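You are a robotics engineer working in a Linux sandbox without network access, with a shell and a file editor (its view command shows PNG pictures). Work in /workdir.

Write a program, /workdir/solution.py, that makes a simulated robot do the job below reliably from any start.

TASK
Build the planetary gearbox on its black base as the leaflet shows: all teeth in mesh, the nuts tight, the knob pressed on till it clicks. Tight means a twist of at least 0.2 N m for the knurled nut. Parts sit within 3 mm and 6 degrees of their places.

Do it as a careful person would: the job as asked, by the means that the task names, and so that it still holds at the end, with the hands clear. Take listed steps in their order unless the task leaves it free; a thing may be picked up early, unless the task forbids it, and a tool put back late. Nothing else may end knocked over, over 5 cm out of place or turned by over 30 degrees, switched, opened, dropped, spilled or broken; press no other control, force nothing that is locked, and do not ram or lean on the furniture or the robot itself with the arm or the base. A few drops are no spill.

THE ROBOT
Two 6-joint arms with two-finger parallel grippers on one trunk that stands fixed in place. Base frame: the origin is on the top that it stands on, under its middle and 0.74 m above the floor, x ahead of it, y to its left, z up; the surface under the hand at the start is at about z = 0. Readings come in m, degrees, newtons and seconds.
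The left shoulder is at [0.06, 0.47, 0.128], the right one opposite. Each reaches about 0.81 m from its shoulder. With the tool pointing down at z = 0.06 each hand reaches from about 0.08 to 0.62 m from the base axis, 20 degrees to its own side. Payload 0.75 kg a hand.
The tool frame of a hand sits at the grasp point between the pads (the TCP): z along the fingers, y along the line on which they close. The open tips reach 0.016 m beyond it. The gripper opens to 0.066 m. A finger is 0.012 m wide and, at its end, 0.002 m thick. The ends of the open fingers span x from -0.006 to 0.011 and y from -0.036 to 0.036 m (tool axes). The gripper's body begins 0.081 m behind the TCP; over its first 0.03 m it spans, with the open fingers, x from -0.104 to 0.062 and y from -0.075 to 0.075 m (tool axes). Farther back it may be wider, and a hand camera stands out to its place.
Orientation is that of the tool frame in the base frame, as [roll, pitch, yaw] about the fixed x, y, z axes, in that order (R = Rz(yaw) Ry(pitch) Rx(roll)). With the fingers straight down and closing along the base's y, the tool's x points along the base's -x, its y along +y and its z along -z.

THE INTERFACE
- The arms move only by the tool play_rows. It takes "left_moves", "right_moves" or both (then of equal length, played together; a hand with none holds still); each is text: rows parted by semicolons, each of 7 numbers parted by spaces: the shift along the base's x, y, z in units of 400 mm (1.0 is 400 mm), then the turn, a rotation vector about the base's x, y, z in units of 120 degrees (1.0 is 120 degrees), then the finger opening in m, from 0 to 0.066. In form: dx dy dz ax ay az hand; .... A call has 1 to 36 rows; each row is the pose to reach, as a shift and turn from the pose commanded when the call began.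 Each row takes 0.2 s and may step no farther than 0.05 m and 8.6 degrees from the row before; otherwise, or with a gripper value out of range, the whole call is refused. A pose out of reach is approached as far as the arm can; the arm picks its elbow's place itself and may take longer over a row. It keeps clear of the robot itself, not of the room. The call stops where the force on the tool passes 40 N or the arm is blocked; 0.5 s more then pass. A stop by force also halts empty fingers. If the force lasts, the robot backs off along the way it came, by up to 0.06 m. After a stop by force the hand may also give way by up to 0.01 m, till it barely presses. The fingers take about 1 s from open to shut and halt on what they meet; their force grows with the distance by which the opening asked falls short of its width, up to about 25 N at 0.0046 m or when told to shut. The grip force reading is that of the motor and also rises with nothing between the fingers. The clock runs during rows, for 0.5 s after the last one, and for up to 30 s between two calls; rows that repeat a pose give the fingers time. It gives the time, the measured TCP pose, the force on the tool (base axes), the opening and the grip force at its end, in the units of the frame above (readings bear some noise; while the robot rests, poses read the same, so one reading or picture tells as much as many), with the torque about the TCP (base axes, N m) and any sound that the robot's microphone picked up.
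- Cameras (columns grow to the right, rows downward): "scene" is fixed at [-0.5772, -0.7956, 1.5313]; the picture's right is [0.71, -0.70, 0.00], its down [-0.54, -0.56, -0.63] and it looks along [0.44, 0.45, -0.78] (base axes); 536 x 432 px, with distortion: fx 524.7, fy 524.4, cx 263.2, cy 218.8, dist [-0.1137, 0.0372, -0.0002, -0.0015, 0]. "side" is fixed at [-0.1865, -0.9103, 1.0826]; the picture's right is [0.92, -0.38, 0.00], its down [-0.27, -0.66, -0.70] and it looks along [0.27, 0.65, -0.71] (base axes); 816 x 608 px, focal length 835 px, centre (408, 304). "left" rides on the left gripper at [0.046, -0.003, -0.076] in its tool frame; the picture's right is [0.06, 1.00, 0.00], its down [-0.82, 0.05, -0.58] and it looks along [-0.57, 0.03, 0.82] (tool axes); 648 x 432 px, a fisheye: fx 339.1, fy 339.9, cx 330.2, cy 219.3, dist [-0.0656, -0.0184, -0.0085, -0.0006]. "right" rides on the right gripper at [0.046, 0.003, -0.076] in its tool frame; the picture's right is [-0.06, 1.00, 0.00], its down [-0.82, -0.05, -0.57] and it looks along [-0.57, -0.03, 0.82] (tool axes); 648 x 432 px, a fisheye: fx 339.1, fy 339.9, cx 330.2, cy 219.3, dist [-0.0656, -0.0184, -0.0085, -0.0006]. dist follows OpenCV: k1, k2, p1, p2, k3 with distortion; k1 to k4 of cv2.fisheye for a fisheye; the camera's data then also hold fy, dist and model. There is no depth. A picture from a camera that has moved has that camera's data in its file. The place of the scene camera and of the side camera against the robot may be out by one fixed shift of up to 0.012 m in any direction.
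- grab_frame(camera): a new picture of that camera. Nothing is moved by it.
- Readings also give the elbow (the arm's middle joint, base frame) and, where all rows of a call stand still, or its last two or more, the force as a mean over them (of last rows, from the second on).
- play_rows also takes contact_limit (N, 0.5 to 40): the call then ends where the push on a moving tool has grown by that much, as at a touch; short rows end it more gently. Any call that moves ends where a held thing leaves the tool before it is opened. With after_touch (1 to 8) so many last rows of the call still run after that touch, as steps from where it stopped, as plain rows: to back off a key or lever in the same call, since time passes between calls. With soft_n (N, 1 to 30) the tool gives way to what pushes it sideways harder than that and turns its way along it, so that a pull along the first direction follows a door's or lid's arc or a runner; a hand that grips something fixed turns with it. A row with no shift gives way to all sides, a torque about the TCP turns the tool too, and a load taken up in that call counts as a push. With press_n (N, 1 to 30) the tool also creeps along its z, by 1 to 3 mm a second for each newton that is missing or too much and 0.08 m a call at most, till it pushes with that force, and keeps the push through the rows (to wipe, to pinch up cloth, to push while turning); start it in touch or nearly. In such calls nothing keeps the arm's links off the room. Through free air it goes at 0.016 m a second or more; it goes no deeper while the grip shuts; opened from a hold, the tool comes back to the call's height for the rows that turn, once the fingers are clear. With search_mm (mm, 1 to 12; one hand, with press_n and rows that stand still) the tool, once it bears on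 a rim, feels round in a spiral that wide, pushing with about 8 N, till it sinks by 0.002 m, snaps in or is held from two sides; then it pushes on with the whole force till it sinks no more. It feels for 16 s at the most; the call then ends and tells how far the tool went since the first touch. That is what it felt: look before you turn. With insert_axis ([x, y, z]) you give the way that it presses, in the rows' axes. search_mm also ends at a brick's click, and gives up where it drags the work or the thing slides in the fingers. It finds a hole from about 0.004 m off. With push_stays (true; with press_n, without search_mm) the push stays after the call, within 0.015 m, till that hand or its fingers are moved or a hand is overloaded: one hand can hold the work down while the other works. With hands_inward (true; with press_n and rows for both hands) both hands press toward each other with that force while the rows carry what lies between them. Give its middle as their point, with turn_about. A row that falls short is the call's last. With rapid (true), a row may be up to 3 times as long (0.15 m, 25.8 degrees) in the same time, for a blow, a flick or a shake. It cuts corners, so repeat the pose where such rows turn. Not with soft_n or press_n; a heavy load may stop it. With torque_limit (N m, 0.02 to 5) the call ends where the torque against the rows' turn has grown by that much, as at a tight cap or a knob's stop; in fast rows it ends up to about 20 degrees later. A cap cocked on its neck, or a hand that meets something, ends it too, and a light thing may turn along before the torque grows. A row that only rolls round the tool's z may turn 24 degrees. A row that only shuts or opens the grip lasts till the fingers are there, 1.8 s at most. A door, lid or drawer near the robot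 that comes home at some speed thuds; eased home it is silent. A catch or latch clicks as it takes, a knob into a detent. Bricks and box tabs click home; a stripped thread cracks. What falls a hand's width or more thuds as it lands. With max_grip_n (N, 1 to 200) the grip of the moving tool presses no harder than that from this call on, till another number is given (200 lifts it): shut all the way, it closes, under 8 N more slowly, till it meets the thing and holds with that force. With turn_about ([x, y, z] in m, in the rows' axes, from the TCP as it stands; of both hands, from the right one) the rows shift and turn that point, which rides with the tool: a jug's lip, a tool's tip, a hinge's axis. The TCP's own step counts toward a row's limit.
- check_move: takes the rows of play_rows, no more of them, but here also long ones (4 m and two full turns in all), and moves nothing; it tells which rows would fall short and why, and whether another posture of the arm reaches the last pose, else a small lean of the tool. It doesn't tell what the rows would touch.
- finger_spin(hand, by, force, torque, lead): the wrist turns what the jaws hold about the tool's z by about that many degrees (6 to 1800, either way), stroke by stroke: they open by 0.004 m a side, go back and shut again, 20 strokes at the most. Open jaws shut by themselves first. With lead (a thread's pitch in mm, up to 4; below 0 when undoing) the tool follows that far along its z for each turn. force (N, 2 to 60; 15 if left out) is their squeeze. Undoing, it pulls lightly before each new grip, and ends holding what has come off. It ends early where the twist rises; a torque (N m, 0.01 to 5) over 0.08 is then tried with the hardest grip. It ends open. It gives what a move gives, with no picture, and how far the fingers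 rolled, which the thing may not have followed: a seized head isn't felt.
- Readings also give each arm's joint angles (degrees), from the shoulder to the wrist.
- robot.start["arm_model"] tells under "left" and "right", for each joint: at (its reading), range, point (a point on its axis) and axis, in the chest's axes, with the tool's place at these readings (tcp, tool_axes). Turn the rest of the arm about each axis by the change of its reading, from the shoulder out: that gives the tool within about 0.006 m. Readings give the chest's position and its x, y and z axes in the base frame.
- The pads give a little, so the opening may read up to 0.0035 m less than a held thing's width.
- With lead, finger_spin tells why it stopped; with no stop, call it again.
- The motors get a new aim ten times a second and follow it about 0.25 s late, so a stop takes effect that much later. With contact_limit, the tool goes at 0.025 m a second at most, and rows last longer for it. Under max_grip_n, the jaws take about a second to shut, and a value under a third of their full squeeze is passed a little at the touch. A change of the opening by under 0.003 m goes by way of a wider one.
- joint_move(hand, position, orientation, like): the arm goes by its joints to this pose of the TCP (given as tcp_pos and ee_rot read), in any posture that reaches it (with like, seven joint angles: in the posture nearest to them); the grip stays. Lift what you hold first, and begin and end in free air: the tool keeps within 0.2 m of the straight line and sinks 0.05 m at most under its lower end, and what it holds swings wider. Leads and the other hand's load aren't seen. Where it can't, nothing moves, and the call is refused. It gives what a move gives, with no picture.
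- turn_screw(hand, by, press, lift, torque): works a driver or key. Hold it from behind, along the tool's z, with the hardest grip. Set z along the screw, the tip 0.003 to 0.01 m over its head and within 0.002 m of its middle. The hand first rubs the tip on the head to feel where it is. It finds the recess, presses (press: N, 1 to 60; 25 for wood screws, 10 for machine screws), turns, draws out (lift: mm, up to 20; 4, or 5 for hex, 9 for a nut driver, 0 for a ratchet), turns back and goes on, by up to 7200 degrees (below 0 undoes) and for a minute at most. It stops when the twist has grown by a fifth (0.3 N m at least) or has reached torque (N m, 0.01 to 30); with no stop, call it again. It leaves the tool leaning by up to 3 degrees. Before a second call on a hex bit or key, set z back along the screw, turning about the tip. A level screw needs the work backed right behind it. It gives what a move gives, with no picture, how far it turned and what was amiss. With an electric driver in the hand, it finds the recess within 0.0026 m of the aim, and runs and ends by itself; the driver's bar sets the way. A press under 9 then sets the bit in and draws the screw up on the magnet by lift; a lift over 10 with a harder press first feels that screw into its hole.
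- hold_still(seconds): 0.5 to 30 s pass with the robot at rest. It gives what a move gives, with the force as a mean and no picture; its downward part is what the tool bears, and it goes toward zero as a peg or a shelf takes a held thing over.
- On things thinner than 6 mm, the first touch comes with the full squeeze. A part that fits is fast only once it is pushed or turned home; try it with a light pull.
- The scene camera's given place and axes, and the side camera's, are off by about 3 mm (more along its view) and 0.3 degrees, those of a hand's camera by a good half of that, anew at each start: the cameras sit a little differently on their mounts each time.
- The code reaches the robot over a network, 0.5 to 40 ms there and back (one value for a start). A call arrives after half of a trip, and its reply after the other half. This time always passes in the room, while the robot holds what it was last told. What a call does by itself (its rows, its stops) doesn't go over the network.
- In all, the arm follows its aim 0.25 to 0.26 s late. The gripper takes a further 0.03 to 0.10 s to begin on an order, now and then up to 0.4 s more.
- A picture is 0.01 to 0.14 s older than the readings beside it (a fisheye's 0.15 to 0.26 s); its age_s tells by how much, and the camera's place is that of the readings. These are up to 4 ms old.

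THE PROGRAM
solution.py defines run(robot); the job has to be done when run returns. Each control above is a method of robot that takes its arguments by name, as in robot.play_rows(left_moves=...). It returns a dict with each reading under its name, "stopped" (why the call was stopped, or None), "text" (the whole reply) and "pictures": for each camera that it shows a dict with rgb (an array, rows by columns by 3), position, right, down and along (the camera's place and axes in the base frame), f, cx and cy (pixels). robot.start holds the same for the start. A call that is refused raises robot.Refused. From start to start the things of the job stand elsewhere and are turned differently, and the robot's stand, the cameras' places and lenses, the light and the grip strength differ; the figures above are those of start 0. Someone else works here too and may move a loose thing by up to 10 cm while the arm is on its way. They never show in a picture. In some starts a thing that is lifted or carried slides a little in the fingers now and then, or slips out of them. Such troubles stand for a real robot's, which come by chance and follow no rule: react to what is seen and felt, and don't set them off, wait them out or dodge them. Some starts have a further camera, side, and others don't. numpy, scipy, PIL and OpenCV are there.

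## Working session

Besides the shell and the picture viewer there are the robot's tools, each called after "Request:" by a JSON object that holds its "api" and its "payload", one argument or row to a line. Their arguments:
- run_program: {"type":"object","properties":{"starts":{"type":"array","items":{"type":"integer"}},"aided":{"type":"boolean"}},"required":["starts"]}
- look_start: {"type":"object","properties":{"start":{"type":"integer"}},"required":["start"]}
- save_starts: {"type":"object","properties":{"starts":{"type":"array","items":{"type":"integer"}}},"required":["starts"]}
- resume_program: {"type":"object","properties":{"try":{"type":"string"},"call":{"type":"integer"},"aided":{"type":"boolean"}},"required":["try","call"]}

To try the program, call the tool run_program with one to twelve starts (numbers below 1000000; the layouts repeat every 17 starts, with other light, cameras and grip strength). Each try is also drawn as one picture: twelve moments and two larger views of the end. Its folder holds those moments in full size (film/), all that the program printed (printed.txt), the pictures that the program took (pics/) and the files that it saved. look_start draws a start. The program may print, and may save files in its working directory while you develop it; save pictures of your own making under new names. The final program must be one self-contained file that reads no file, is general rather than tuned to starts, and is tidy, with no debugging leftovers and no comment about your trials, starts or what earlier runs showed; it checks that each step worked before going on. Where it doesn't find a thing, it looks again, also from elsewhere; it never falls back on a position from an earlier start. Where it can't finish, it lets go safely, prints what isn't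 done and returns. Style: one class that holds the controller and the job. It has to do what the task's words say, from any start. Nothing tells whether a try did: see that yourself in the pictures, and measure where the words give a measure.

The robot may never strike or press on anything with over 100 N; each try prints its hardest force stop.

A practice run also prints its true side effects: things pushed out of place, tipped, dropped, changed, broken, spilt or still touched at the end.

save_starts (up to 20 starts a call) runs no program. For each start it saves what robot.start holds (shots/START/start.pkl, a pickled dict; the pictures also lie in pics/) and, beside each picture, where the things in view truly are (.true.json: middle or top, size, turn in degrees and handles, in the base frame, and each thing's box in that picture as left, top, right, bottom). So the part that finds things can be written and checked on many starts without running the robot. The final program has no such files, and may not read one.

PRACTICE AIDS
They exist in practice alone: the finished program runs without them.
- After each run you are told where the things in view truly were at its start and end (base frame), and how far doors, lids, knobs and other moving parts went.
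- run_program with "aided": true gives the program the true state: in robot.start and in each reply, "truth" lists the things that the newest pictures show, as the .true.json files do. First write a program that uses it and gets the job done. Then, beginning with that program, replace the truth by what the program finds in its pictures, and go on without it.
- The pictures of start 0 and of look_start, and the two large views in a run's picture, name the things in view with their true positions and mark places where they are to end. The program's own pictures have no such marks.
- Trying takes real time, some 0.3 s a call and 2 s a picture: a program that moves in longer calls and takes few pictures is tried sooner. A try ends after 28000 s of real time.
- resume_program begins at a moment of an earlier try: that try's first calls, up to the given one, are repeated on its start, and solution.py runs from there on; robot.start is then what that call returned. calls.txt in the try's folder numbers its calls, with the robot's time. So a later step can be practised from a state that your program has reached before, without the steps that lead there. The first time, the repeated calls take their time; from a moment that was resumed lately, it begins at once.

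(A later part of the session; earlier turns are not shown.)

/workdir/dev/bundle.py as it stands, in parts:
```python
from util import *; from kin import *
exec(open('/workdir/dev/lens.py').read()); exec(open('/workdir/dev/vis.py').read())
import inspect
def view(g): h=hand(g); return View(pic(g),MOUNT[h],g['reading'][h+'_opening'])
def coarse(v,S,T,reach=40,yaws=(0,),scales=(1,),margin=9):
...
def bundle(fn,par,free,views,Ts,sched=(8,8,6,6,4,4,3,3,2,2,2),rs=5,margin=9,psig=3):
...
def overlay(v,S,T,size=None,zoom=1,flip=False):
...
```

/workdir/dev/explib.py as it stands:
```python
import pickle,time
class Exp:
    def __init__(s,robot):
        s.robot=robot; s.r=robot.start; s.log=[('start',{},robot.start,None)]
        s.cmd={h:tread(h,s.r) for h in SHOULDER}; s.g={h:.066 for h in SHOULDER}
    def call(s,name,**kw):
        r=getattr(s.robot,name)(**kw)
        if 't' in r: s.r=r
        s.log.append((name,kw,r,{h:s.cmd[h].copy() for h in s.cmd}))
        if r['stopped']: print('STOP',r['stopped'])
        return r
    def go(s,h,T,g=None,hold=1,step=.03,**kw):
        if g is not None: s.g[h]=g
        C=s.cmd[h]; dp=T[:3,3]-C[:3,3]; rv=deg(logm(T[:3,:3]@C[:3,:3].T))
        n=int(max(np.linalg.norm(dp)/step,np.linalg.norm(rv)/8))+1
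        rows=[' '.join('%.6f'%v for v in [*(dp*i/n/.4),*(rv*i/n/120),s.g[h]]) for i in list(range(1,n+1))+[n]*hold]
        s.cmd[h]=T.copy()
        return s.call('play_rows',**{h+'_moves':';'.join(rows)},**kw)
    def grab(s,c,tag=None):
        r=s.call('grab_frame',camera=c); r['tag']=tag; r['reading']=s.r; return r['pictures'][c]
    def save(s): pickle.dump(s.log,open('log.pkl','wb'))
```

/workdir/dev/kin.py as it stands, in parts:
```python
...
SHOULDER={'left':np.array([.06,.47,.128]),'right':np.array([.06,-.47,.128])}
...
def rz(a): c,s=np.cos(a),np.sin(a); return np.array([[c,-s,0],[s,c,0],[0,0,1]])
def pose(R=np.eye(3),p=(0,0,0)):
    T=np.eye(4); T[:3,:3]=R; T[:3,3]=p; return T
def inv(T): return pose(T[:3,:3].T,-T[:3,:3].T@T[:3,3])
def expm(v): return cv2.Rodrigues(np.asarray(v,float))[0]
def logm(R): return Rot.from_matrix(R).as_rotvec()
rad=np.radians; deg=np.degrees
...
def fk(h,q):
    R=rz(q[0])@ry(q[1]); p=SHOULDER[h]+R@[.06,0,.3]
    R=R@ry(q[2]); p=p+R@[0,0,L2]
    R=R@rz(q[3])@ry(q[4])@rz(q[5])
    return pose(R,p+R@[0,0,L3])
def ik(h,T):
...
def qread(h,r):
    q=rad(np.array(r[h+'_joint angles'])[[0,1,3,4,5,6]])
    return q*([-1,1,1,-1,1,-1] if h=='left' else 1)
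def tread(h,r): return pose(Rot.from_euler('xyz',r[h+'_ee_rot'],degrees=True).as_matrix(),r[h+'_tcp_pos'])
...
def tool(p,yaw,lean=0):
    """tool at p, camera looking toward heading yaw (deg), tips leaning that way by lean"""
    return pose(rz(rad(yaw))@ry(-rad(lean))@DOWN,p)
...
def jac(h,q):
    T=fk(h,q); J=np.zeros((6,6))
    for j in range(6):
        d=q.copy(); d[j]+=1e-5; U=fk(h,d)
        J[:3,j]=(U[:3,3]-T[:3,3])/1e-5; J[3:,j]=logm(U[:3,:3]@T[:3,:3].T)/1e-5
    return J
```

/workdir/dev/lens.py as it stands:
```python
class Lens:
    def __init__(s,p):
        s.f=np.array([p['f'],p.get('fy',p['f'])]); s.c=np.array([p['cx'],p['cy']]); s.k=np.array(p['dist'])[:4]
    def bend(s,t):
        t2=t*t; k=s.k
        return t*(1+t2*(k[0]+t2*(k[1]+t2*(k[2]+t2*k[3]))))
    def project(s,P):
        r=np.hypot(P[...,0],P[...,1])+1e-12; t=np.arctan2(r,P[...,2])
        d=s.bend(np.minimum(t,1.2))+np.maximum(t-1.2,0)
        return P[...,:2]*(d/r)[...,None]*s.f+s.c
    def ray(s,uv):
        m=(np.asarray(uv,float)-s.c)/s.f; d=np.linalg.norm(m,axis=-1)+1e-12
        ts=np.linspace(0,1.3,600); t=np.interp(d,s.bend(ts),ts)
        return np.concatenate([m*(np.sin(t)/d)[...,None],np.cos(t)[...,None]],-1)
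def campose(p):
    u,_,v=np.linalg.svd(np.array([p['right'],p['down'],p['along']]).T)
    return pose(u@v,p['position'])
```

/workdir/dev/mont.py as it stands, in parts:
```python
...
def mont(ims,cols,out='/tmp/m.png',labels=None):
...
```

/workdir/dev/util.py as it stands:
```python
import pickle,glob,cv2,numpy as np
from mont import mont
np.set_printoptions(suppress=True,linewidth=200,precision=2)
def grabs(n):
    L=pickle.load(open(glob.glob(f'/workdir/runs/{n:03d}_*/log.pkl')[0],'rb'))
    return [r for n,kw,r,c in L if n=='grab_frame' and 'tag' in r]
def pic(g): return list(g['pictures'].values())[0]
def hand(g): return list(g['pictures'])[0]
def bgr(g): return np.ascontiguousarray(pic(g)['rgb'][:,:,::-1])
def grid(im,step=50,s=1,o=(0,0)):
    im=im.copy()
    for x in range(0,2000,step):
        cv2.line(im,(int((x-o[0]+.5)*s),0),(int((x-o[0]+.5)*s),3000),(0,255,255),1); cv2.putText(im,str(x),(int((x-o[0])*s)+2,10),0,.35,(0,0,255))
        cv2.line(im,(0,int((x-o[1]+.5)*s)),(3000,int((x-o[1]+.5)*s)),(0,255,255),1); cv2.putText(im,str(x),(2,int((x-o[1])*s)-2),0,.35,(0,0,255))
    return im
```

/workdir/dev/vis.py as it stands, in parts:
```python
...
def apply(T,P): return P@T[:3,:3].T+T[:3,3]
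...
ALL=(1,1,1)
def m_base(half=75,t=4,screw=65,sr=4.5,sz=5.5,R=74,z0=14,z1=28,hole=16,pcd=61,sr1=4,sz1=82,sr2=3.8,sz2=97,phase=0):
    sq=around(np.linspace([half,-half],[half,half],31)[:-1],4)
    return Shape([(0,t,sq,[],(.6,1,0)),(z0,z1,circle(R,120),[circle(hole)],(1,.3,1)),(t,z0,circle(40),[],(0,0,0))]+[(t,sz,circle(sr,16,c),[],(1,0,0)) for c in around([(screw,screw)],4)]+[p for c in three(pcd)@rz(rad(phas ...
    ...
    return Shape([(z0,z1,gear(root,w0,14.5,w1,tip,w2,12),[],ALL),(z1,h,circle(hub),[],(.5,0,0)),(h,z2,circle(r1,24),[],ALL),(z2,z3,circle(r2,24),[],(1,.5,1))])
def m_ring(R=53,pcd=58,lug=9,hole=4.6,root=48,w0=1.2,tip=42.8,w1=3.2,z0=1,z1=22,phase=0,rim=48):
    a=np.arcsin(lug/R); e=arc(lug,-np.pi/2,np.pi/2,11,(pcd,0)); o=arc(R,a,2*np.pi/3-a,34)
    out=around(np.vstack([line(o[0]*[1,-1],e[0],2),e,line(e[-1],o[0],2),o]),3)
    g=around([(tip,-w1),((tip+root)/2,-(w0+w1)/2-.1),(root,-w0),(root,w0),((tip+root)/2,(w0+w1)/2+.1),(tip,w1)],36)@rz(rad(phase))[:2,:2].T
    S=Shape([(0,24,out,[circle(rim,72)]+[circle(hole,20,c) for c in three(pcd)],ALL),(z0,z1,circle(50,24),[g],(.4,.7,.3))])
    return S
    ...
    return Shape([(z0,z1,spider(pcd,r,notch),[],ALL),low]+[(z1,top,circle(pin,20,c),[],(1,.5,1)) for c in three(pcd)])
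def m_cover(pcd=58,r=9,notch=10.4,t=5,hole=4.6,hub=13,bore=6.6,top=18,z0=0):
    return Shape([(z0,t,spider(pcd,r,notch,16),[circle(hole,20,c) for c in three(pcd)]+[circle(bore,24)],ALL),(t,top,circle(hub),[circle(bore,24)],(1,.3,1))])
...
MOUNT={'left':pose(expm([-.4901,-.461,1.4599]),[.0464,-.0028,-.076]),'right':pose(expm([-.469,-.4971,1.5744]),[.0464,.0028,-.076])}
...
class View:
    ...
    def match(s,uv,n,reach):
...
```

View /tmp/m.png

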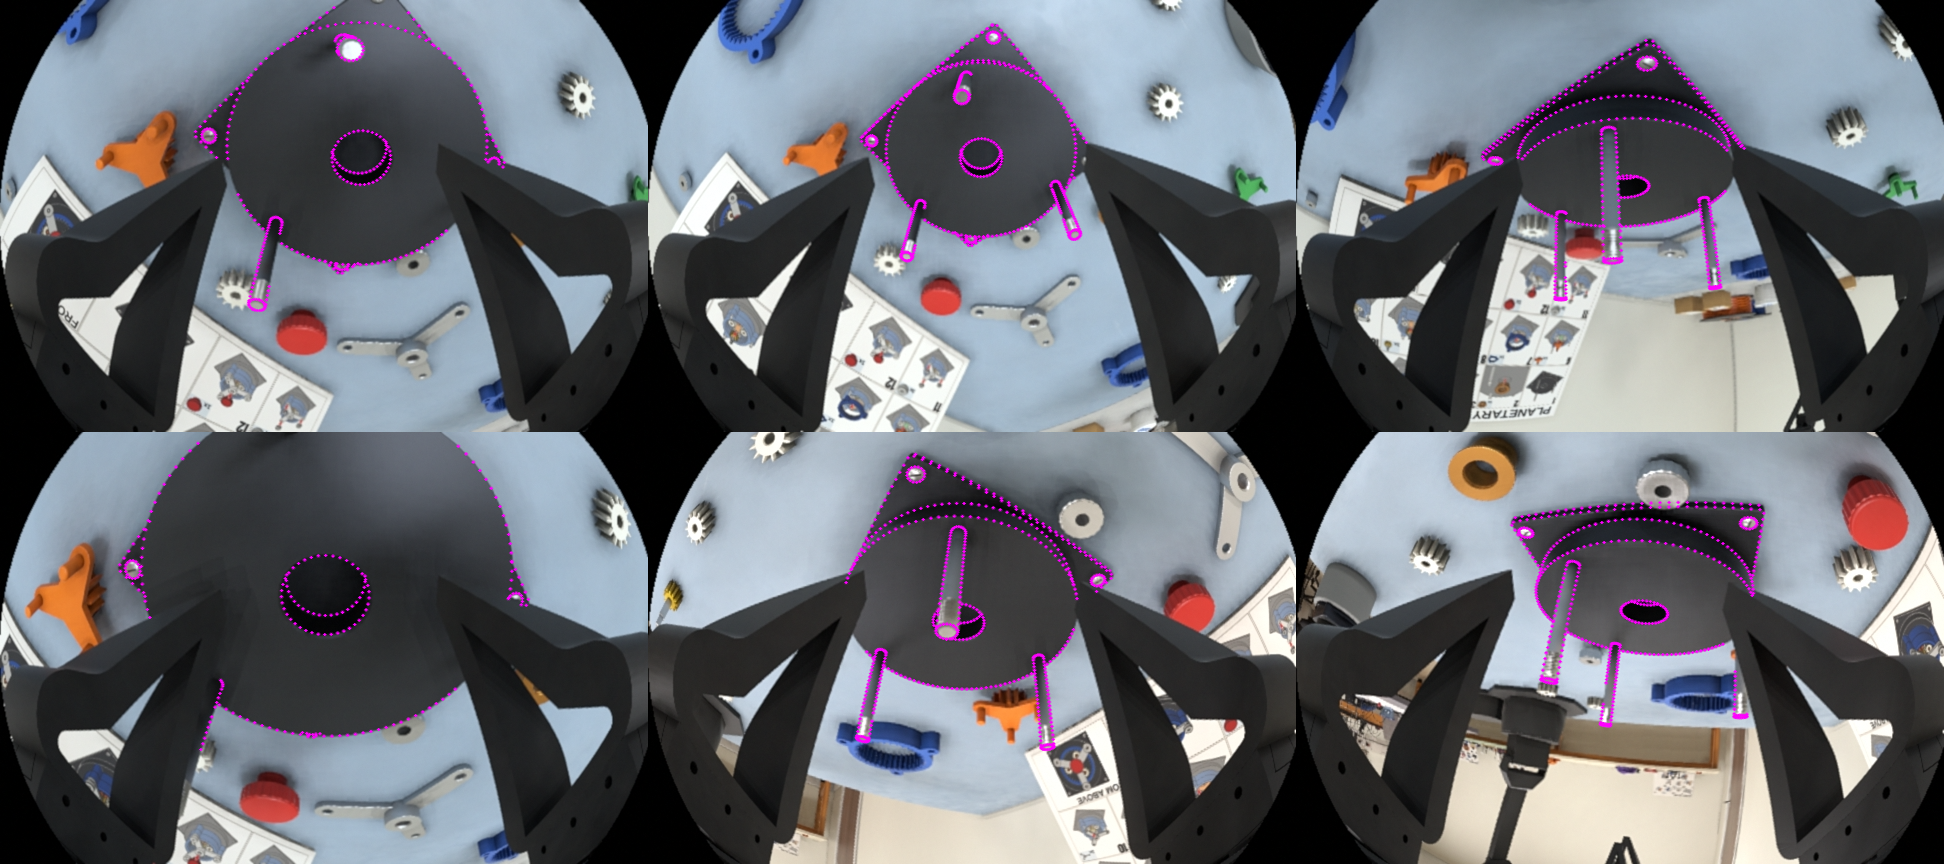

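```bash
cd /workdir; python3 - <<'E'
s=open('dev/vis.py').read()
s=s.replace("def m_base(half=75,t=4,screw=65,sr=4.5,sz=5.5,R=74,z0=14,z1=28,hole=16,pcd=61,sr1=4,sz1=82,sr2=3.8,sz2=97,phase=0):","def m_base(half=75,t=4,screw=66.2,sr=4.8,sz=6.6,R=75,z0=12.5,z1=28,hole=16.05,pcd=65,sr1=3.8,sz1=86,sr2=3.8,sz2=100,phase=0):")
open('dev/vis.py','w').write(s)
E
cat > /tmp/c.py <<'E'
import sys,time; sys.path.insert(0,'dev')
from bundle import *
G=grabs(3); ids=[0]+list(range(50,81)); V=[view(G[i]) for i in ids]
par,Ts=pickle.load(open('/tmp/base.pkl','rb'))
par,Ts,q=bundle(m_base,{},'half t screw sr sz R z0 z1 hole sr1 sr2 sz2'.split(),V,Ts,(4,4,3,3,3,2,2,2,2,2))
out={i:T for i,T in zip(ids,Ts)}
for i in range(1,50):
    v=view(G[i]); T=inv(v.read)@V[0].read@Ts[0]
    out[i]=bundle(m_base,par,[],[v],[T],(6,4,3,2,2,2))[1][0]
B=pose(np.eye(3),[.345,-.05,0])
D=[]
for i in range(81):
    h=hand(G[i]); R=campose(pic(G[i]))@inv(MOUNT[h]); Tt=B@inv(out[i])@inv(MOUNT[h]); D.append((h,R,Tt))
    print(i,h[0],G[i]['tag'],deg(qread(h,G[i]['reading'])).round(1),(Tt[:3,3]-R[:3,3])*1000,deg(logm(Tt[:3,:3]@R[:3,:3].T)))
pickle.dump(D,open('/tmp/err.pkl','wb'))
E
python3 /tmp/c.py | sed 's/  */ /g'
```

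```text
m_base half=74.63(0.02) t=3.83(0.04) screw=66.08(0.02) sr=4.79(0.02) sz=6.77(0.04) R=74.76(0.02) z0=12.63(0.05) z1=28.21(0.03) hole=16.04(0.01) sr1=3.67(0.01) sr2=3.66(0.01) sz2=98.06(0.06) q [0.61 0.7 0.57 0.53 0.62 0.61 0.62 0.69 0.65 0.67 0.62 0.61 0.62 0.6 0.64 0.66 0.67 0.65 0.62 0.63 0.61 0.65 0.66 0.65 0.66 0.58 0.59 0.65 0.63 0.68 0.59 0.63]
0 r None [53.6 27.2 71.3 1. 83.2 -1.4] [-0.72 0.18 -2.43] [-1.31 -0.32 -1.07]
1 r ('j', 0, 4) [53.9 27.2 71.7 1.3 82.7 -1.8] [-0.08 -0.46 -3.11] [-1.33 -0.13 -0.99]
2 r ('j', 0, 8) [54.4 27.1 71.9 1.2 82.7 -1.8] [-0.09 -0.05 -2.99] [-1.35 -0.03 -0.84]
3 r ('j', 0, 4) [54.3 27. 71.9 1.2 82.7 -1.7] [-0.81 0.21 -3.01] [-1.36 -0.04 -0.83]
4 r ('j', 0, 0) [53.6 26.9 71.9 1.2 82.9 -1.8] [-1.12 0.07 -3.31] [-1.32 -0.23 -0.91]
5 r ('j', 0, -4) [53. 26.9 71.9 1.2 82.8 -1.8] [-1.14 0.02 -3.19] [-1.28 -0.11 -0.8 ]
6 r ('j', 0, -8) [52.3 26.8 71.8 1.2 83. -2. ] [-1.1 0.23 -3.22] [-1.22 -0.08 -0.78]
7 r ('j', 0, -4) [52.6 26.8 71.7 1.2 83. -1.8] [-0.92 -0.36 -3.13] [-1.35 -0.05 -0.97]
8 r ('j', 0, 0) [53.2 26.7 71.8 1.2 82.7 -1.9] [-0.75 0.01 -3.28] [-1.4 -0.28 -1.01]
9 r ('j', 1, 4) [53.4 26.7 72. 1.2 82.6 -1.8] [-0.85 0.26 -3.24] [-1.36 -0.23 -1.02]
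10 r ('j', 1, 8) [53.4 26.9 72.4 1.2 82.6 -1.8] [-0.77 0.27 -2.91] [-1.37 -0.25 -1.02]
11 r ('j', 1, 4) [53.4 26.9 72.1 1.2 82.6 -1.8] [-1.61 -0.39 -2.93] [-1.68 -0.03 -1.02]
12 r ('j', 1, 0) [53.3 26.9 72.1 1.2 82.7 -1.8] [-0.95 0.26 -3.26] [-1.43 -0.2 -0.99]
13 r ('j', 1, -4) [53.3 26.8 71.8 1.2 82.8 -1.8] [-1.02 0.06 -3.36] [-1.43 -0.22 -1.03]
14 r ('j', 1, -8) [53.3 26. 71.8 1.2 82.7 -1.8] [-1.03 0.3 -3.29] [-1.37 -0.26 -0.97]
15 r ('j', 1, -4) [53.4 25.9 71.9 1.2 82.7 -1.8] [-0.98 0.36 -3.15] [-1.46 -0.19 -0.95]
16 r ('j', 1, 0) [53.4 25.9 72.1 1.2 82.4 -1.8] [-0.97 0.23 -2.21] [-1.4 -0.18 -0.97]
17 r ('j', 2, 4) [53.3 25.9 72.8 1.2 82.7 -1.8] [-0.98 0.21 -2.97] [-1.25 -0.3 -0.89]
18 r ('j', 2, 8) [53.3 25.9 74.3 1.2 82.7 -1.8] [-0.74 0.13 -3.03] [-1.31 -0.26 -0.89]
19 r ('j', 2, 4) [53.3 25.9 73.5 1.1 82.8 -1.8] [-0.73 0.37 -3.45] [-1.78 0.09 -1.06]
20 r ('j', 2, 0) [53.3 25.9 72.3 1.1 82.9 -1.8] [-0.71 0.28 -2.98] [-1.45 -0.07 -1. ]
21 r ('j', 2, -4) [53.3 25.9 71.2 1.1 82.9 -1.8] [-1.3 -0.16 -3.51] [-1.38 -0.22 -0.98]
22 r ('j', 2, -8) [53.3 25.9 70.1 1.1 82.6 -1.8] [-1.68 -0.55 -3.28] [-1.34 -0.22 -0.92]
23 r ('j', 2, -4) [53.3 25.9 70.5 1.1 82.7 -1.8] [-1.13 0.33 -2.69] [-1.16 -0.39 -0.93]
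24 r ('j', 2, 0) [53.3 25.9 71.6 1.1 82.7 -1.8] [-1.07 0.07 -3.11] [-1.33 -0.24 -1. ]
25 r ('j', 3, 4) [53.3 25.9 71.8 2.5 82.7 -1.8] [-0.63 0.19 -3.08] [-1.38 -0.17 -0.93]
26 r ('j', 3, 8) [53.3 25.9 71.9 3.9 82.8 -1.8] [-0.64 0.11 -3.14] [-1.41 -0.01 -0.88]
27 r ('j', 3, 4) [53.3 26. 71.9 3.1 82.7 -1.9] [-0.91 0.14 -3.11] [-1.4 -0.09 -0.95]
28 r ('j', 3, 0) [53.4 26. 72. 1.4 82.7 -1.7] [-0.92 0.76 -3.28] [-1.01 -0.21 -0.9 ]
29 r ('j', 3, -4) [53.4 26. 72. -0.2 82.7 -1.8] [-1.06 0.18 -2.99] [-1.15 -0.06 -0.93]
30 r ('j', 3, -8) [53.4 26. 72. -1.8 82.7 -1.8] [-0.93 -0.09 -3.06] [-1.12 -0.06 -0.91]
31 r ('j', 3, -4) [53.4 26. 72. -0.6 82.7 -1.8] [-0.61 0.06 -3.06] [-1.55 -0.44 -1.09]
32 r ('j', 3, 0) [53.4 26. 72. 1. 82.7 -1.8] [-0.31 0.06 -3.14] [-1.53 -0.27 -0.98]
33 r ('j', 4, 4) [53.4 26. 72. 1.1 83.8 -1.8] [-0.72 0.45 -2.89] [-1.48 -0.16 -1.01]
34 r ('j', 4, 8) [53.4 26. 72.1 1.1 85.7 -1.8] [-1.01 0.06 -3.12] [-1.21 -0.44 -0.88]
35 r ('j', 4, 4) [53.4 26. 72.1 1. 84.4 -1.8] [-1.19 0.31 -2.65] [-1.76 0.05 -1.1 ]
36 r ('j', 4, 0) [53.4 26. 72. 1. 83.1 -1.8] [-0.85 0.45 -3.13] [-1.48 -0.15 -0.98]
37 r ('j', 4, -4) [53.4 26. 72. 1. 81.4 -1.8] [-1.19 -0.05 -3.11] [-1.39 -0.21 -0.96]
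38 r ('j', 4, -8) [53.4 26. 71.9 1. 79.9 -1.8] [-0.97 -0.15 -3.49] [-1.19 -0.23 -0.9 ]
39 r ('j', 4, -4) [53.4 26. 72. 1. 80.6 -1.8] [-0.96 0.23 -3.39] [-1.11 -0.31 -0.9 ]
40 r ('j', 4, 0) [53.5 26. 72. 1. 82.4 -1.8] [-1.02 0.43 -3.25] [-1.17 -0.36 -0.9 ]
41 r ('j', 5, 4) [53.4 26. 72. 1. 82.8 -0.2] [-0.79 0.28 -3.17] [-1.35 -0.16 -0.91]
42 r ('j', 5, 8) [53.4 26. 72. 1. 82.7 2. ] [-0.65 0.18 -3.2 ] [-1.38 -0.13 -0.76]
43 r ('j', 5, 4) [53.4 26. 72. 1. 82.7 0.7] [-0.75 0.02 -3.2 ] [-1.32 -0.21 -1.08]
44 r ('j', 5, 0) [53.4 26. 72. 1. 82.7 -1.6] [-0.92 0.23 -3.05] [-1.38 -0.26 -1.1 ]
45 r ('j', 5, -4) [53.4 26. 72. 1. 82.7 -3.7] [-0.81 0.19 -3.32] [-1.34 -0.15 -1.27]
46 r ('j', 5, -8) [53.3 26. 72.1 1.2 82.7 -5.4] [-0.71 0.21 -3.29] [-1.36 -0.16 -1.12]
47 r ('j', 5, -4) [53.4 26. 72.1 1.2 82.7 -4. ] [-0.83 0.1 -2.9 ] [-1.37 -0.09 -0.81]
48 r ('j', 5, 0) [53.4 26. 72.1 1.2 82.7 -2.2] [-0.64 0.3 -3.14] [-1.41 -0.15 -0.98]
49 r None [53.4 26. 72. 1.2 82.7 -2.2] [-0.72 0.25 -3.25] [-1.37 -0.21 -0.98]
50 r ('yaw', -60) [ 58. 33.3 57.5 -0.9 89.6 117.6] [-0.51 -1.37 -3.32] [-0.83 -0.61 -0.78]
51 r ('yaw', -20) [58.2 31.8 62.7 -0.7 87.1 78.5] [-0.91 -0.28 -3.22] [-1.06 -0.81 -0.85]
52 r ('yaw', 20) [57.1 28.5 68. 0.4 84.7 36.9] [-1.09 -0.58 -3.6 ] [-1. -0.55 -0.86]
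53 r ('yaw', 60) [55.3 28.1 68.6 1.1 85.1 -4.9] [-0.83 -0.6 -3.23] [-1.13 -0.41 -0.9 ]
54 r ('yaw', 100) [ 53.8 28.3 65.6 1.3 87.4 -46.2] [-1.07 -1.19 -3.38] [-1.02 -0.21 -0.88]
55 r ('yaw', 140) [ 53.4 32.4 58.7 0.8 91.1 -86.5] [-1.32 -1.09 -3.43] [-1.15 -0.35 -0.87]
56 r ('yaw', 180) [ 53.9 35.7 53.1 0.1 93.4 -125.7] [-0.75 -1.13 -3.63] [-1.43 -0.25 -1.01]
57 r ('lean', 0) [55.7 19.2 70.5 1. 91.4 0.6] [-0.64 0.22 -2.84] [-1.11 -0.5 -0.93]
58 r ('lean', 0) [55.7 11.3 72. 1. 97.7 0.7] [-0.3 0.04 -2.07] [-1.11 -0.25 -0.94]
59 r ('lean', 20) [ 55.7 4.1 106.6 1.1 50.6 0.1] [-0.65 -0.35 -3.46] [-0.76 0.1 -0.35]
60 r ('lean', 35) [ 56. -6.9 130.8 1.1 22.4 0. ] [-1.29 0.77 -3.5 ] [-0.63 0.42 -0.13]
61 r ('lean', 50) [ 56. -8.1 147.6 -2.7 -9.1 2.9] [-2.2 2.72 -4.77] [-0.42 0.63 0.27]
62 r ('lean', 50) [ 56. -8.1 139. -6.6 -0.6 7.1] [-3.92 -0.83 -8.21] [-0.55 0.66 0.21]
63 r ('lean', 20) [55.5 11.6 98.5 1.2 50.2 -0.5] [-1.66 0.06 -3.89] [-0.54 -0.29 -0.6 ]
64 r ('lean', 0) [55.5 30.1 68.1 0.9 81.8 0.5] [-0.39 -0.43 -3.05] [-1.22 0.01 -0.74]
65 r ('lean', 0) [55.7 32.7 73.2 0.9 73.6 0.6] [-0.49 -0.23 -2.77] [-1.42 0.03 -0.82]
66 l ('lean', 10) [-61. 19.9 64.7 -0.7 85.5 -1.3] [ 4.71 8.73 -2.25] [ 3.05 0.67 -0.96]
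67 l ('lean', 20) [-61.1 20.1 85.2 -0.5 56.6 -0.9] [ 5.5 8.58 -3.56] [ 2.92 0.65 -1.16]
68 l ('lean', 35) [-61.5 7.5 110.7 0.2 28.7 -1.4] [ 6.17 6.92 -5.86] [ 3.16 0.52 -1.07]
69 l ('lean', 20) [-61.1 28.2 70.7 -0.7 61.4 -0.7] [ 5.47 8.15 -4.67] [ 3.22 0.73 -0.88]
70 l ('lean', 20) [-61.3 25.6 65.8 -0.4 71.4 -1.1] [ 5.36 7.32 -4.56] [ 3.2 0.7 -0.89]
71 l ('lean', 10) [-51.1 30.6 47.9 -8.6 95.9 47.4] [ 3.39 5.95 -1.94] [ 2.53 1.36 -1.31]
72 l ('lean', 20) [-49.9 29.6 71.6 -17.3 69.9 54.6] [ 2.37 5.77 -3.23] [ 2.17 1.38 -1.99]
73 l ('lean', 35) [-41.4 21.7 90.9 -37. 56.8 76.5] [ 0.68 2.42 -2.71] [ 1.12 1.25 -2.89]
74 l ('lean', 20) [-53.9 34.8 60.3 -16.2 72.6 49.2] [ 2.35 5.72 -3.62] [ 2.46 0.89 -1.68]
75 l ('lean', 20) [-52.4 34.3 51.8 -16. 84.2 47.6] [ 2.87 6.29 -4.23] [ 2.21 0.94 -1.64]
76 l ('lean', 10) [-71.4 29.8 49.2 7.5 94.3 -50. ] [ 5.61 10.21 -2.27] [ 3.36 0.24 -0.67]
77 l ('lean', 20) [-72.4 29.5 71.5 16.4 68.7 -56.5] [ 6.96 11. -2.12] [ 3.59 0.04 -0.12]
78 l ('lean', 35) [-81.4 22.5 89.7 36.4 57.1 -77.9] [10.47 10.59 -1.71] [ 3.42 -1.05 0.84]
79 l ('lean', 20) [-68.5 35.2 59.1 15.3 72.5 -50.9] [ 6.56 10.92 -2.89] [ 3.6 0.28 -0.17]
80 l ('lean', 20) [-69.9 34.8 50.7 15. 83.8 -49.6] [ 5.99 9.74 -3.58] [ 3.55 0.3 -0.17]
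```

```bash
cd /workdir; python3 - <<'E'
s=open('dev/vis.py').read()
s=s.replace("def m_base(half=75,t=4,screw=66.2,sr=4.8,sz=6.6,R=75,z0=12.5,z1=28,hole=16.05,pcd=65,sr1=3.8,sz1=86,sr2=3.8,sz2=100,phase=0):","def m_base(half=74.7,t=3.9,screw=66.05,sr=4.8,sz=6.7,R=74.8,z0=12.5,z1=28.1,hole=16.05,pcd=65,sr1=3.7,sz1=86,sr2=3.7,sz2=98,phase=0):")
s=s.replace("def m_ring(R=53,pcd=58,","def m_ring(R=56,pcd=65,").replace("def m_cover(pcd=58,r=9,notch=10.4,t=5,hole=4.6,hub=13,","def m_cover(pcd=65,r=10.7,notch=12.4,t=5,hole=4.6,hub=15,")
open('dev/vis.py','w').write(s)
E
cat > /tmp/c.py <<'E'
import sys,time; sys.path.insert(0,'dev')
from bundle import *
G=grabs(5); H=grabs(4)
jobs=[(m_sun,{},'w0 w1 tip w2 z0 z1 hub r1 z2 r2 z3',[G[i] for i in range(8)],(.069,-.186,21),30),
(m_planet,{},'w0 w1 w2 z0 z1 hub bore',[G[i] for i in (8,9,10)],(.187,.011,154),30),
(m_nut,{},'r bore z top',[G[i] for i in range(11,17)],(.267,-.185,0),0),
(m_nut,{},'r bore z top',[G[i] for i in (22,23)],(.655,-.289,0),0),
(m_carrier,{},'r notch z0 z1 pin phase',[G[i] for i in range(17,22)],(.458-.007*np.cos(rad(-52)),-.144-.007*np.sin(rad(-52)),-52),0),
(m_cover,{},'r notch t hole hub bore z0',[G[i] for i in range(24,31)]+[H[52]],(.436,.169,-16),120),
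(m_knob,{},'r z top',[G[i] for i in range(31,34)]+[H[i] for i in (60,61,62,63)],(.475,.05,0),0),
(m_bush,{},'r bore z z0',[G[i] for i in range(34,37)]+[H[66],H[67]],(.282,.074,0),0),
(m_ring,{},'R lug hole w0 w1 tip z0 z1 phase rim',[H[i] for i in range(44,52)],(.375,.39,-141),0),
]
ims=[]
for fn,par,free,gs,(x,y,yaw),span in jobs:
    V=[view(g) for g in gs]; S=fn(**par); W=pose(rz(rad(yaw)),[x,y,0]); Ts=[]
    for v in V:
        s,T=coarse(v,S,inv(v.read)@W,70,np.arange(-span/2,span/2,3) if span else(-3,0,3),(.94,1,1.06)); s,T=coarse(v,S,T,10,(-2,0,2),(.95,.975,1,1.025,1.05)); Ts.append(T)
    par,Ts,q=bundle(fn,par,free.split(),V,Ts,(6,6,5,5,4,4,4,3,3,3,2,2,2,2),rs=2,psig=1)
    Ws=[v.read@T for v,T in zip(V,Ts)]
    print('   pos',np.mean([w[:3,3] for w in Ws],0)*1000,'z',np.array([w[2,3] for w in Ws])*1000,'yaw',np.array([deg(np.arctan2(w[1,0],w[0,0])) for w in Ws])-yaw)
    S=fn(**par); ims+=[overlay(V[i],S,Ts[i],320,flip=True) for i in (0,-1 if fn!=m_sun else -2)]
mont(ims,6)
E
python3 /tmp/c.py
```

```text
m_sun w0=1.97(0.04) w1=2.03(0.03) tip=16.66(0.05) w2=0.59(0.05) z0=1.74(0.11) z1=14.54(0.06) hub=11.69(0.04) r1=5.72(0.02) z2=39.73(0.12) r2=4.29(0.02) z3=50.14(0.14) q [0.63 0.53 0.59 0.54 0.51 0.62 0.54 0.56]
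   pos [  64.84 -185.09    1.56] z [2.2  1.22 1.47 0.3  1.86 1.9  2.31 1.25] yaw [-0.23 -0.19  0.06 -0.01 -0.06 -0.28 -0.6  -0.26]
m_planet w0=2.10(0.05) w1=1.97(0.04) w2=0.66(0.05) z0=1.64(0.13) z1=14.81(0.05) hub=11.66(0.03) bore=4.05(0.04) q [0.48 0.59 0.63]
   pos [185.17  12.76   1.56] z [1.68 1.27 1.74] yaw [0.29 0.79 0.77]
m_nut r=8.00(1.00) bore=4.07(0.02) z=5.38(0.17) top=14.70(0.08) q [0.52 0.51 0.56 0.45 0.55 0.56]
   pos [ 266.79 -181.38   -3.64] z [-1.57 -1.92 -4.09 -3.02 -2.34 -8.9 ] yaw [ 5.23 -6.59  1.81 -0.01 -0.34 -1.03]
m_nut r=7.89(0.13) bore=3.75(0.06) z=5.54(0.09) top=15.11(0.07) q [0.57 0.55]
   pos [ 659.01 -289.34    0.34] z [ 1.44 -0.77] yaw [5.8  3.68]
m_carrier r=7.90(0.02) notch=13.10(0.02) z0=18.91(0.08) z1=22.97(0.06) pin=3.75(0.01) phase=0.72(0.17) q [0.6  0.6  0.59 0.58 0.62]
   pos [ 453.64 -135.85   -1.77] z [-0.8  -2.1  -1.79 -1.75 -2.41] yaw [0.18 0.58 0.63 0.63 0.73]
m_cover r=11.01(0.01) notch=12.75(0.02) t=6.02(0.03) hole=4.43(0.02) hub=15.92(0.01) bore=6.32(0.02) z0=0.84(0.04) q [0.63 0.69 0.71 0.32 0.69 0.49 0.72 0.6 ]
   pos [430.7  145.73   3.01] z [ 6.69  2.5   3.41  2.93  2.27  1.38 -2.05  6.91] yaw [-28.33 -28.52 -28.55 -31.06 -28.58 -28.72 -28.86 -27.58]
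m_knob r=11.18(0.06) z=15.57(0.08) top=26.61(0.09) q [0.73 0.64 0.6  0.73 0.71 0.74 0.73]
   pos [476.    42.43  12.24] z [11.47  9.02  9.12 15.79 14.49 13.04 12.72] yaw [ 0.95 -1.43  0.61 -0.42 -0.73  1.2   0.72]
m_bush r=15.79(0.06) bore=10.29(0.02) z=16.00(0.06) z0=0.35(0.11) q [0.68 0.6  0.65 0.59 0.66]
   pos [271.04  62.04   3.71] z [ 6.8   2.3   3.2  -1.5   7.75] yaw [-4.37 -5.12 -0.65 -5.03 -6.84]
m_ring R=56.06(0.04) lug=8.88(0.10) hole=4.56(0.11) w0=0.56(0.03) w1=3.35(0.03) tip=42.68(0.04) z0=1.43(0.05) z1=24.21(0.05) phase=1.88(0.10) rim=48.26(0.03) q [0.29 0.28 0.4  0.41 0.48 0.45 0.44 0.46]
   pos [369.82 394.39  -0.66] z [ 5.62  3.59 -1.17 -0.64 -1.37 -1.38 -5.04 -4.87] yaw [ 4.19 -5.64 -5.2  -5.31 -5.27  4.62 -5.36 -5.34]
```

View /tmp/m.png

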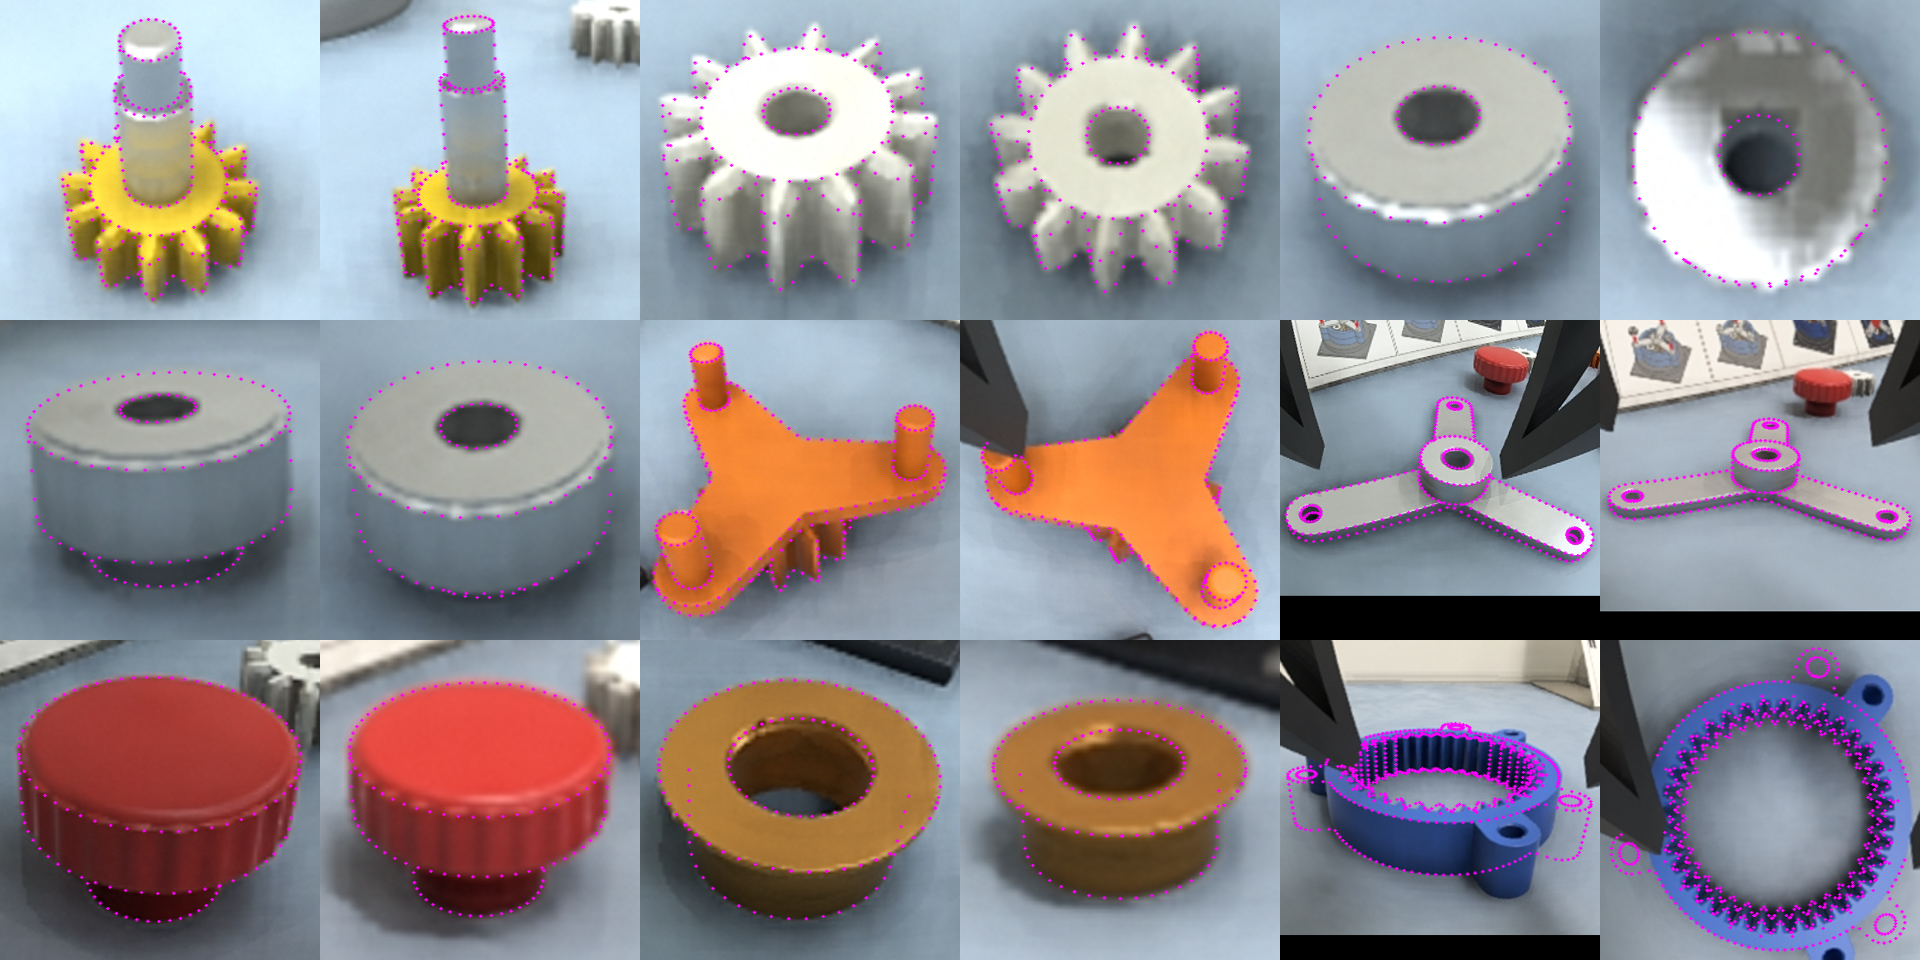

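```bash
cd /workdir
cat > /tmp/c.py <<'E'
import sys,time; sys.path.insert(0,'dev')
from bundle import *
H=grabs(4)
for ph in (0,5):
    fn,par,free,gs,(x,y,yaw)=(m_ring,dict(phase=ph,w0=.6,w1=3.3),'R lug hole w0 w1 tip z0 z1 phase rim',[H[i] for i in range(44,52)],(.375,.39,-171))
    V=[view(g) for g in gs]; S=fn(**par); W=pose(rz(rad(yaw)),[x,y,0]); Ts=[]
    for v in V:
        s,T=coarse(v,S,inv(v.read)@W,70,(-3,0,3),(.94,1,1.06)); s,T=coarse(v,S,T,10,(-2,0,2),(.95,.975,1,1.025,1.05)); Ts.append(T)
    par,Ts,q=bundle(fn,par,free.split(),V,Ts,(6,6,5,5,4,4,4,3,3,3,2,2,2,2),rs=2,psig=1)
# fingers over all starts
from scipy.optimize import least_squares
from scipy.spatial import cKDTree
D=[]
for h,ids in(('right',range(1,6)),('left',range(39,44))):
    for i in ids: D.append((h,H[i]['reading'][h+'_opening'],view(H[i]),int(h=='left')))
n=2
for s in range(12):
    d=pickle.load(open(f'shots/{s}/start.pkl','rb'))
    for h in SHOULDER: D.append((h,d[h+'_opening'],View(d['pictures'][h],MOUNT[h],.066),n)); n+=1
def segs(x,e=0):
    B=[x[0],x[1],-35];C=[x[2],x[3],x[4]];Dd=[x[2],x[5],x[4]];E=[x[6],x[5],x[9]];F=[x[7],x[8],-50]
    t=lambda a,b,l,u,n:np.array(a)+(np.linspace(l,u,n)[:,None]+e)*(np.array(b)-a)
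    return np.vstack([t(B,C,.1,.97,20),t(Dd,E,.15,.85,10),t(E,F,.03,.9,20),t(C,Dd,.4,.6,2)])
def proj(x,d,e=0):
    h,o,v,j=d; P=segs(x,e)/1000+[0,o/2,0]; P=np.vstack([P,P*[1,-1,1]]); k=x[10+6*j:16+6*j]
    return v.lens.project(apply(inv(pose(expm(k[3:]/57.3)@MOUNT[h][:3,:3],MOUNT[h][:3,3]+k[:3]/1000)),P))
x=np.r_[15,24.3,7,1.7,16,0,-3,-24,6,16,np.zeros(6*n)]
for reach in (12,12,10,8,8,6,4,3,2,2):
    A=[]
    for d in D:
        uv=proj(x,d); t=proj(x,d,.01)-uv; nn=t[:,::-1]*[1,-1]/np.linalg.norm(t,axis=1)[:,None]; o,st=d[2].match(uv,nn,reach); A.append((uv+o[:,None]*nn,nn,np.sqrt(st/(1+(o/(reach/4))**2))))
    f=lambda x:np.concatenate([((proj(x,d)-m)*nn).sum(1)*w for d,(m,nn,w) in zip(D,A)]+[x[10:]*np.tile([.8,.8,.8,6,6,6],n)])
    x=least_squares(f,x,max_nfev=2).x
print(x[:10],np.median(abs(f(x)))); print(x[10:].reshape(-1,6)[:8],x[10:].reshape(-1,6).std(0),x[10:].reshape(-1,6).mean(0))
E
python3 /tmp/c.py
cat > dev/e4.py <<'E'
def run(robot):
    e=Exp(robot); np.set_printoptions(suppress=True,linewidth=200,precision=2)
    rng=np.random.default_rng(0)
    try:
        e.go('left',tool([.3,.35,.25],0))
        h='right'; B=np.array([.345,-.05,0])
        T0=tool(B+[0,0,.13],55); e.go(h,T0)
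        for i in range(5):
            r=e.call('hold_still',seconds=.5); print('hold',r['right_tcp_pos'],r['right_ee_rot'],r['right_force'])
        for i in range(6):
            r=e.go(h,T0,hold=i%3); print('zero',r['right_tcp_pos'],r['right_ee_rot'],r['right_force'])
        w=rad([.2,1.1,.3,.28,.35,.38]); s=np.zeros(6)
        for hold in (0,2):
          for k in range(8):
            goal=pose(expm(rad(rng.normal(0,.7,3)))@T0[:3,:3],T0[:3,3]+rng.normal(0,.003,3))
            for it in range(7):
                T=tread(h,e.r); q=ik(h,T); err=np.r_[goal[:3,3]-T[:3,3],logm(goal[:3,:3]@T[:3,:3].T)]
                J=jac(h,q); dq=np.linalg.solve(J,err)
                if abs(dq[1])<rad(.4):
                    W=np.array([1,1,.5,.02,.02,.05]); c=[0,2,3,4,5]; dq=np.zeros(6); dq[c]=np.linalg.lstsq(J[:,c]*W[:,None],err*W,rcond=None)[0]
                move=abs(dq)>rad([.02,.1,.03,.05,.03,.1])
                dc=np.where(move,dq+np.sign(dq)*w,0)-s
                e.go(h,fk(h,ik(h,e.cmd[h])+dc),hold=hold)
                got=ik(h,tread(h,e.r))-q; s=s+dc-got
                print(k,it,err[:3]*1000,deg(err[3:]),'want',deg(dq),'got',deg(got),'s',deg(s))
                s=np.clip(s,-w,w); s=np.where(move&(got*np.sign(dq)>rad(.06)),np.sign(dq)*w,s)
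    finally: e.save()
E
cat dev/kin.py dev/explib.py dev/e4.py > solution.py
```

```text
m_ring R=56.06(0.03) lug=9.40(0.03) hole=4.17(0.03) w0=0.46(0.03) w1=3.43(0.03) tip=42.79(0.04) z0=1.28(0.05) z1=23.48(0.05) phase=-0.10(0.03) rim=48.33(0.03) q [0.49 0.3  0.5  0.5  0.45 0.25 0.5  0.54]
m_ring R=56.18(0.02) lug=9.46(0.02) hole=4.16(0.02) w0=0.60(0.03) w1=3.40(0.03) tip=42.77(0.03) z0=1.32(0.04) z1=23.78(0.04) phase=5.00(0.02) rim=48.43(0.02) q [0.58 0.51 0.56 0.58 0.58 0.26 0.58 0.61]
[ 18.43  24.2    8.58   1.73  15.29  -0.01  -1.11 -24.96   6.62  15.37] 0.12409781833797118
[[ 0.03  0.3   1.38  0.   -0.    0.34]
 [-0.77  2.   -0.67 -0.17 -0.14 -0.14]
 [-0.06  0.28 -0.48 -0.12 -0.1   0.05]
 [ 0.63 -1.84 -2.22  0.08 -0.09  0.09]
 [ 1.04 -0.26  0.45 -0.14  0.08 -0.1 ]
 [-0.35  1.15  0.81 -0.08 -0.02  0.07]
 [-0.41 -0.83 -1.83 -0.03  0.02 -0.06]
 [-0.69  0.51  0.49 -0.06  0.07  0.18]] [0.91 0.93 1.93 0.11 0.06 0.13] [ 0.    0.15 -0.   -0.05  0.    0.03]
```

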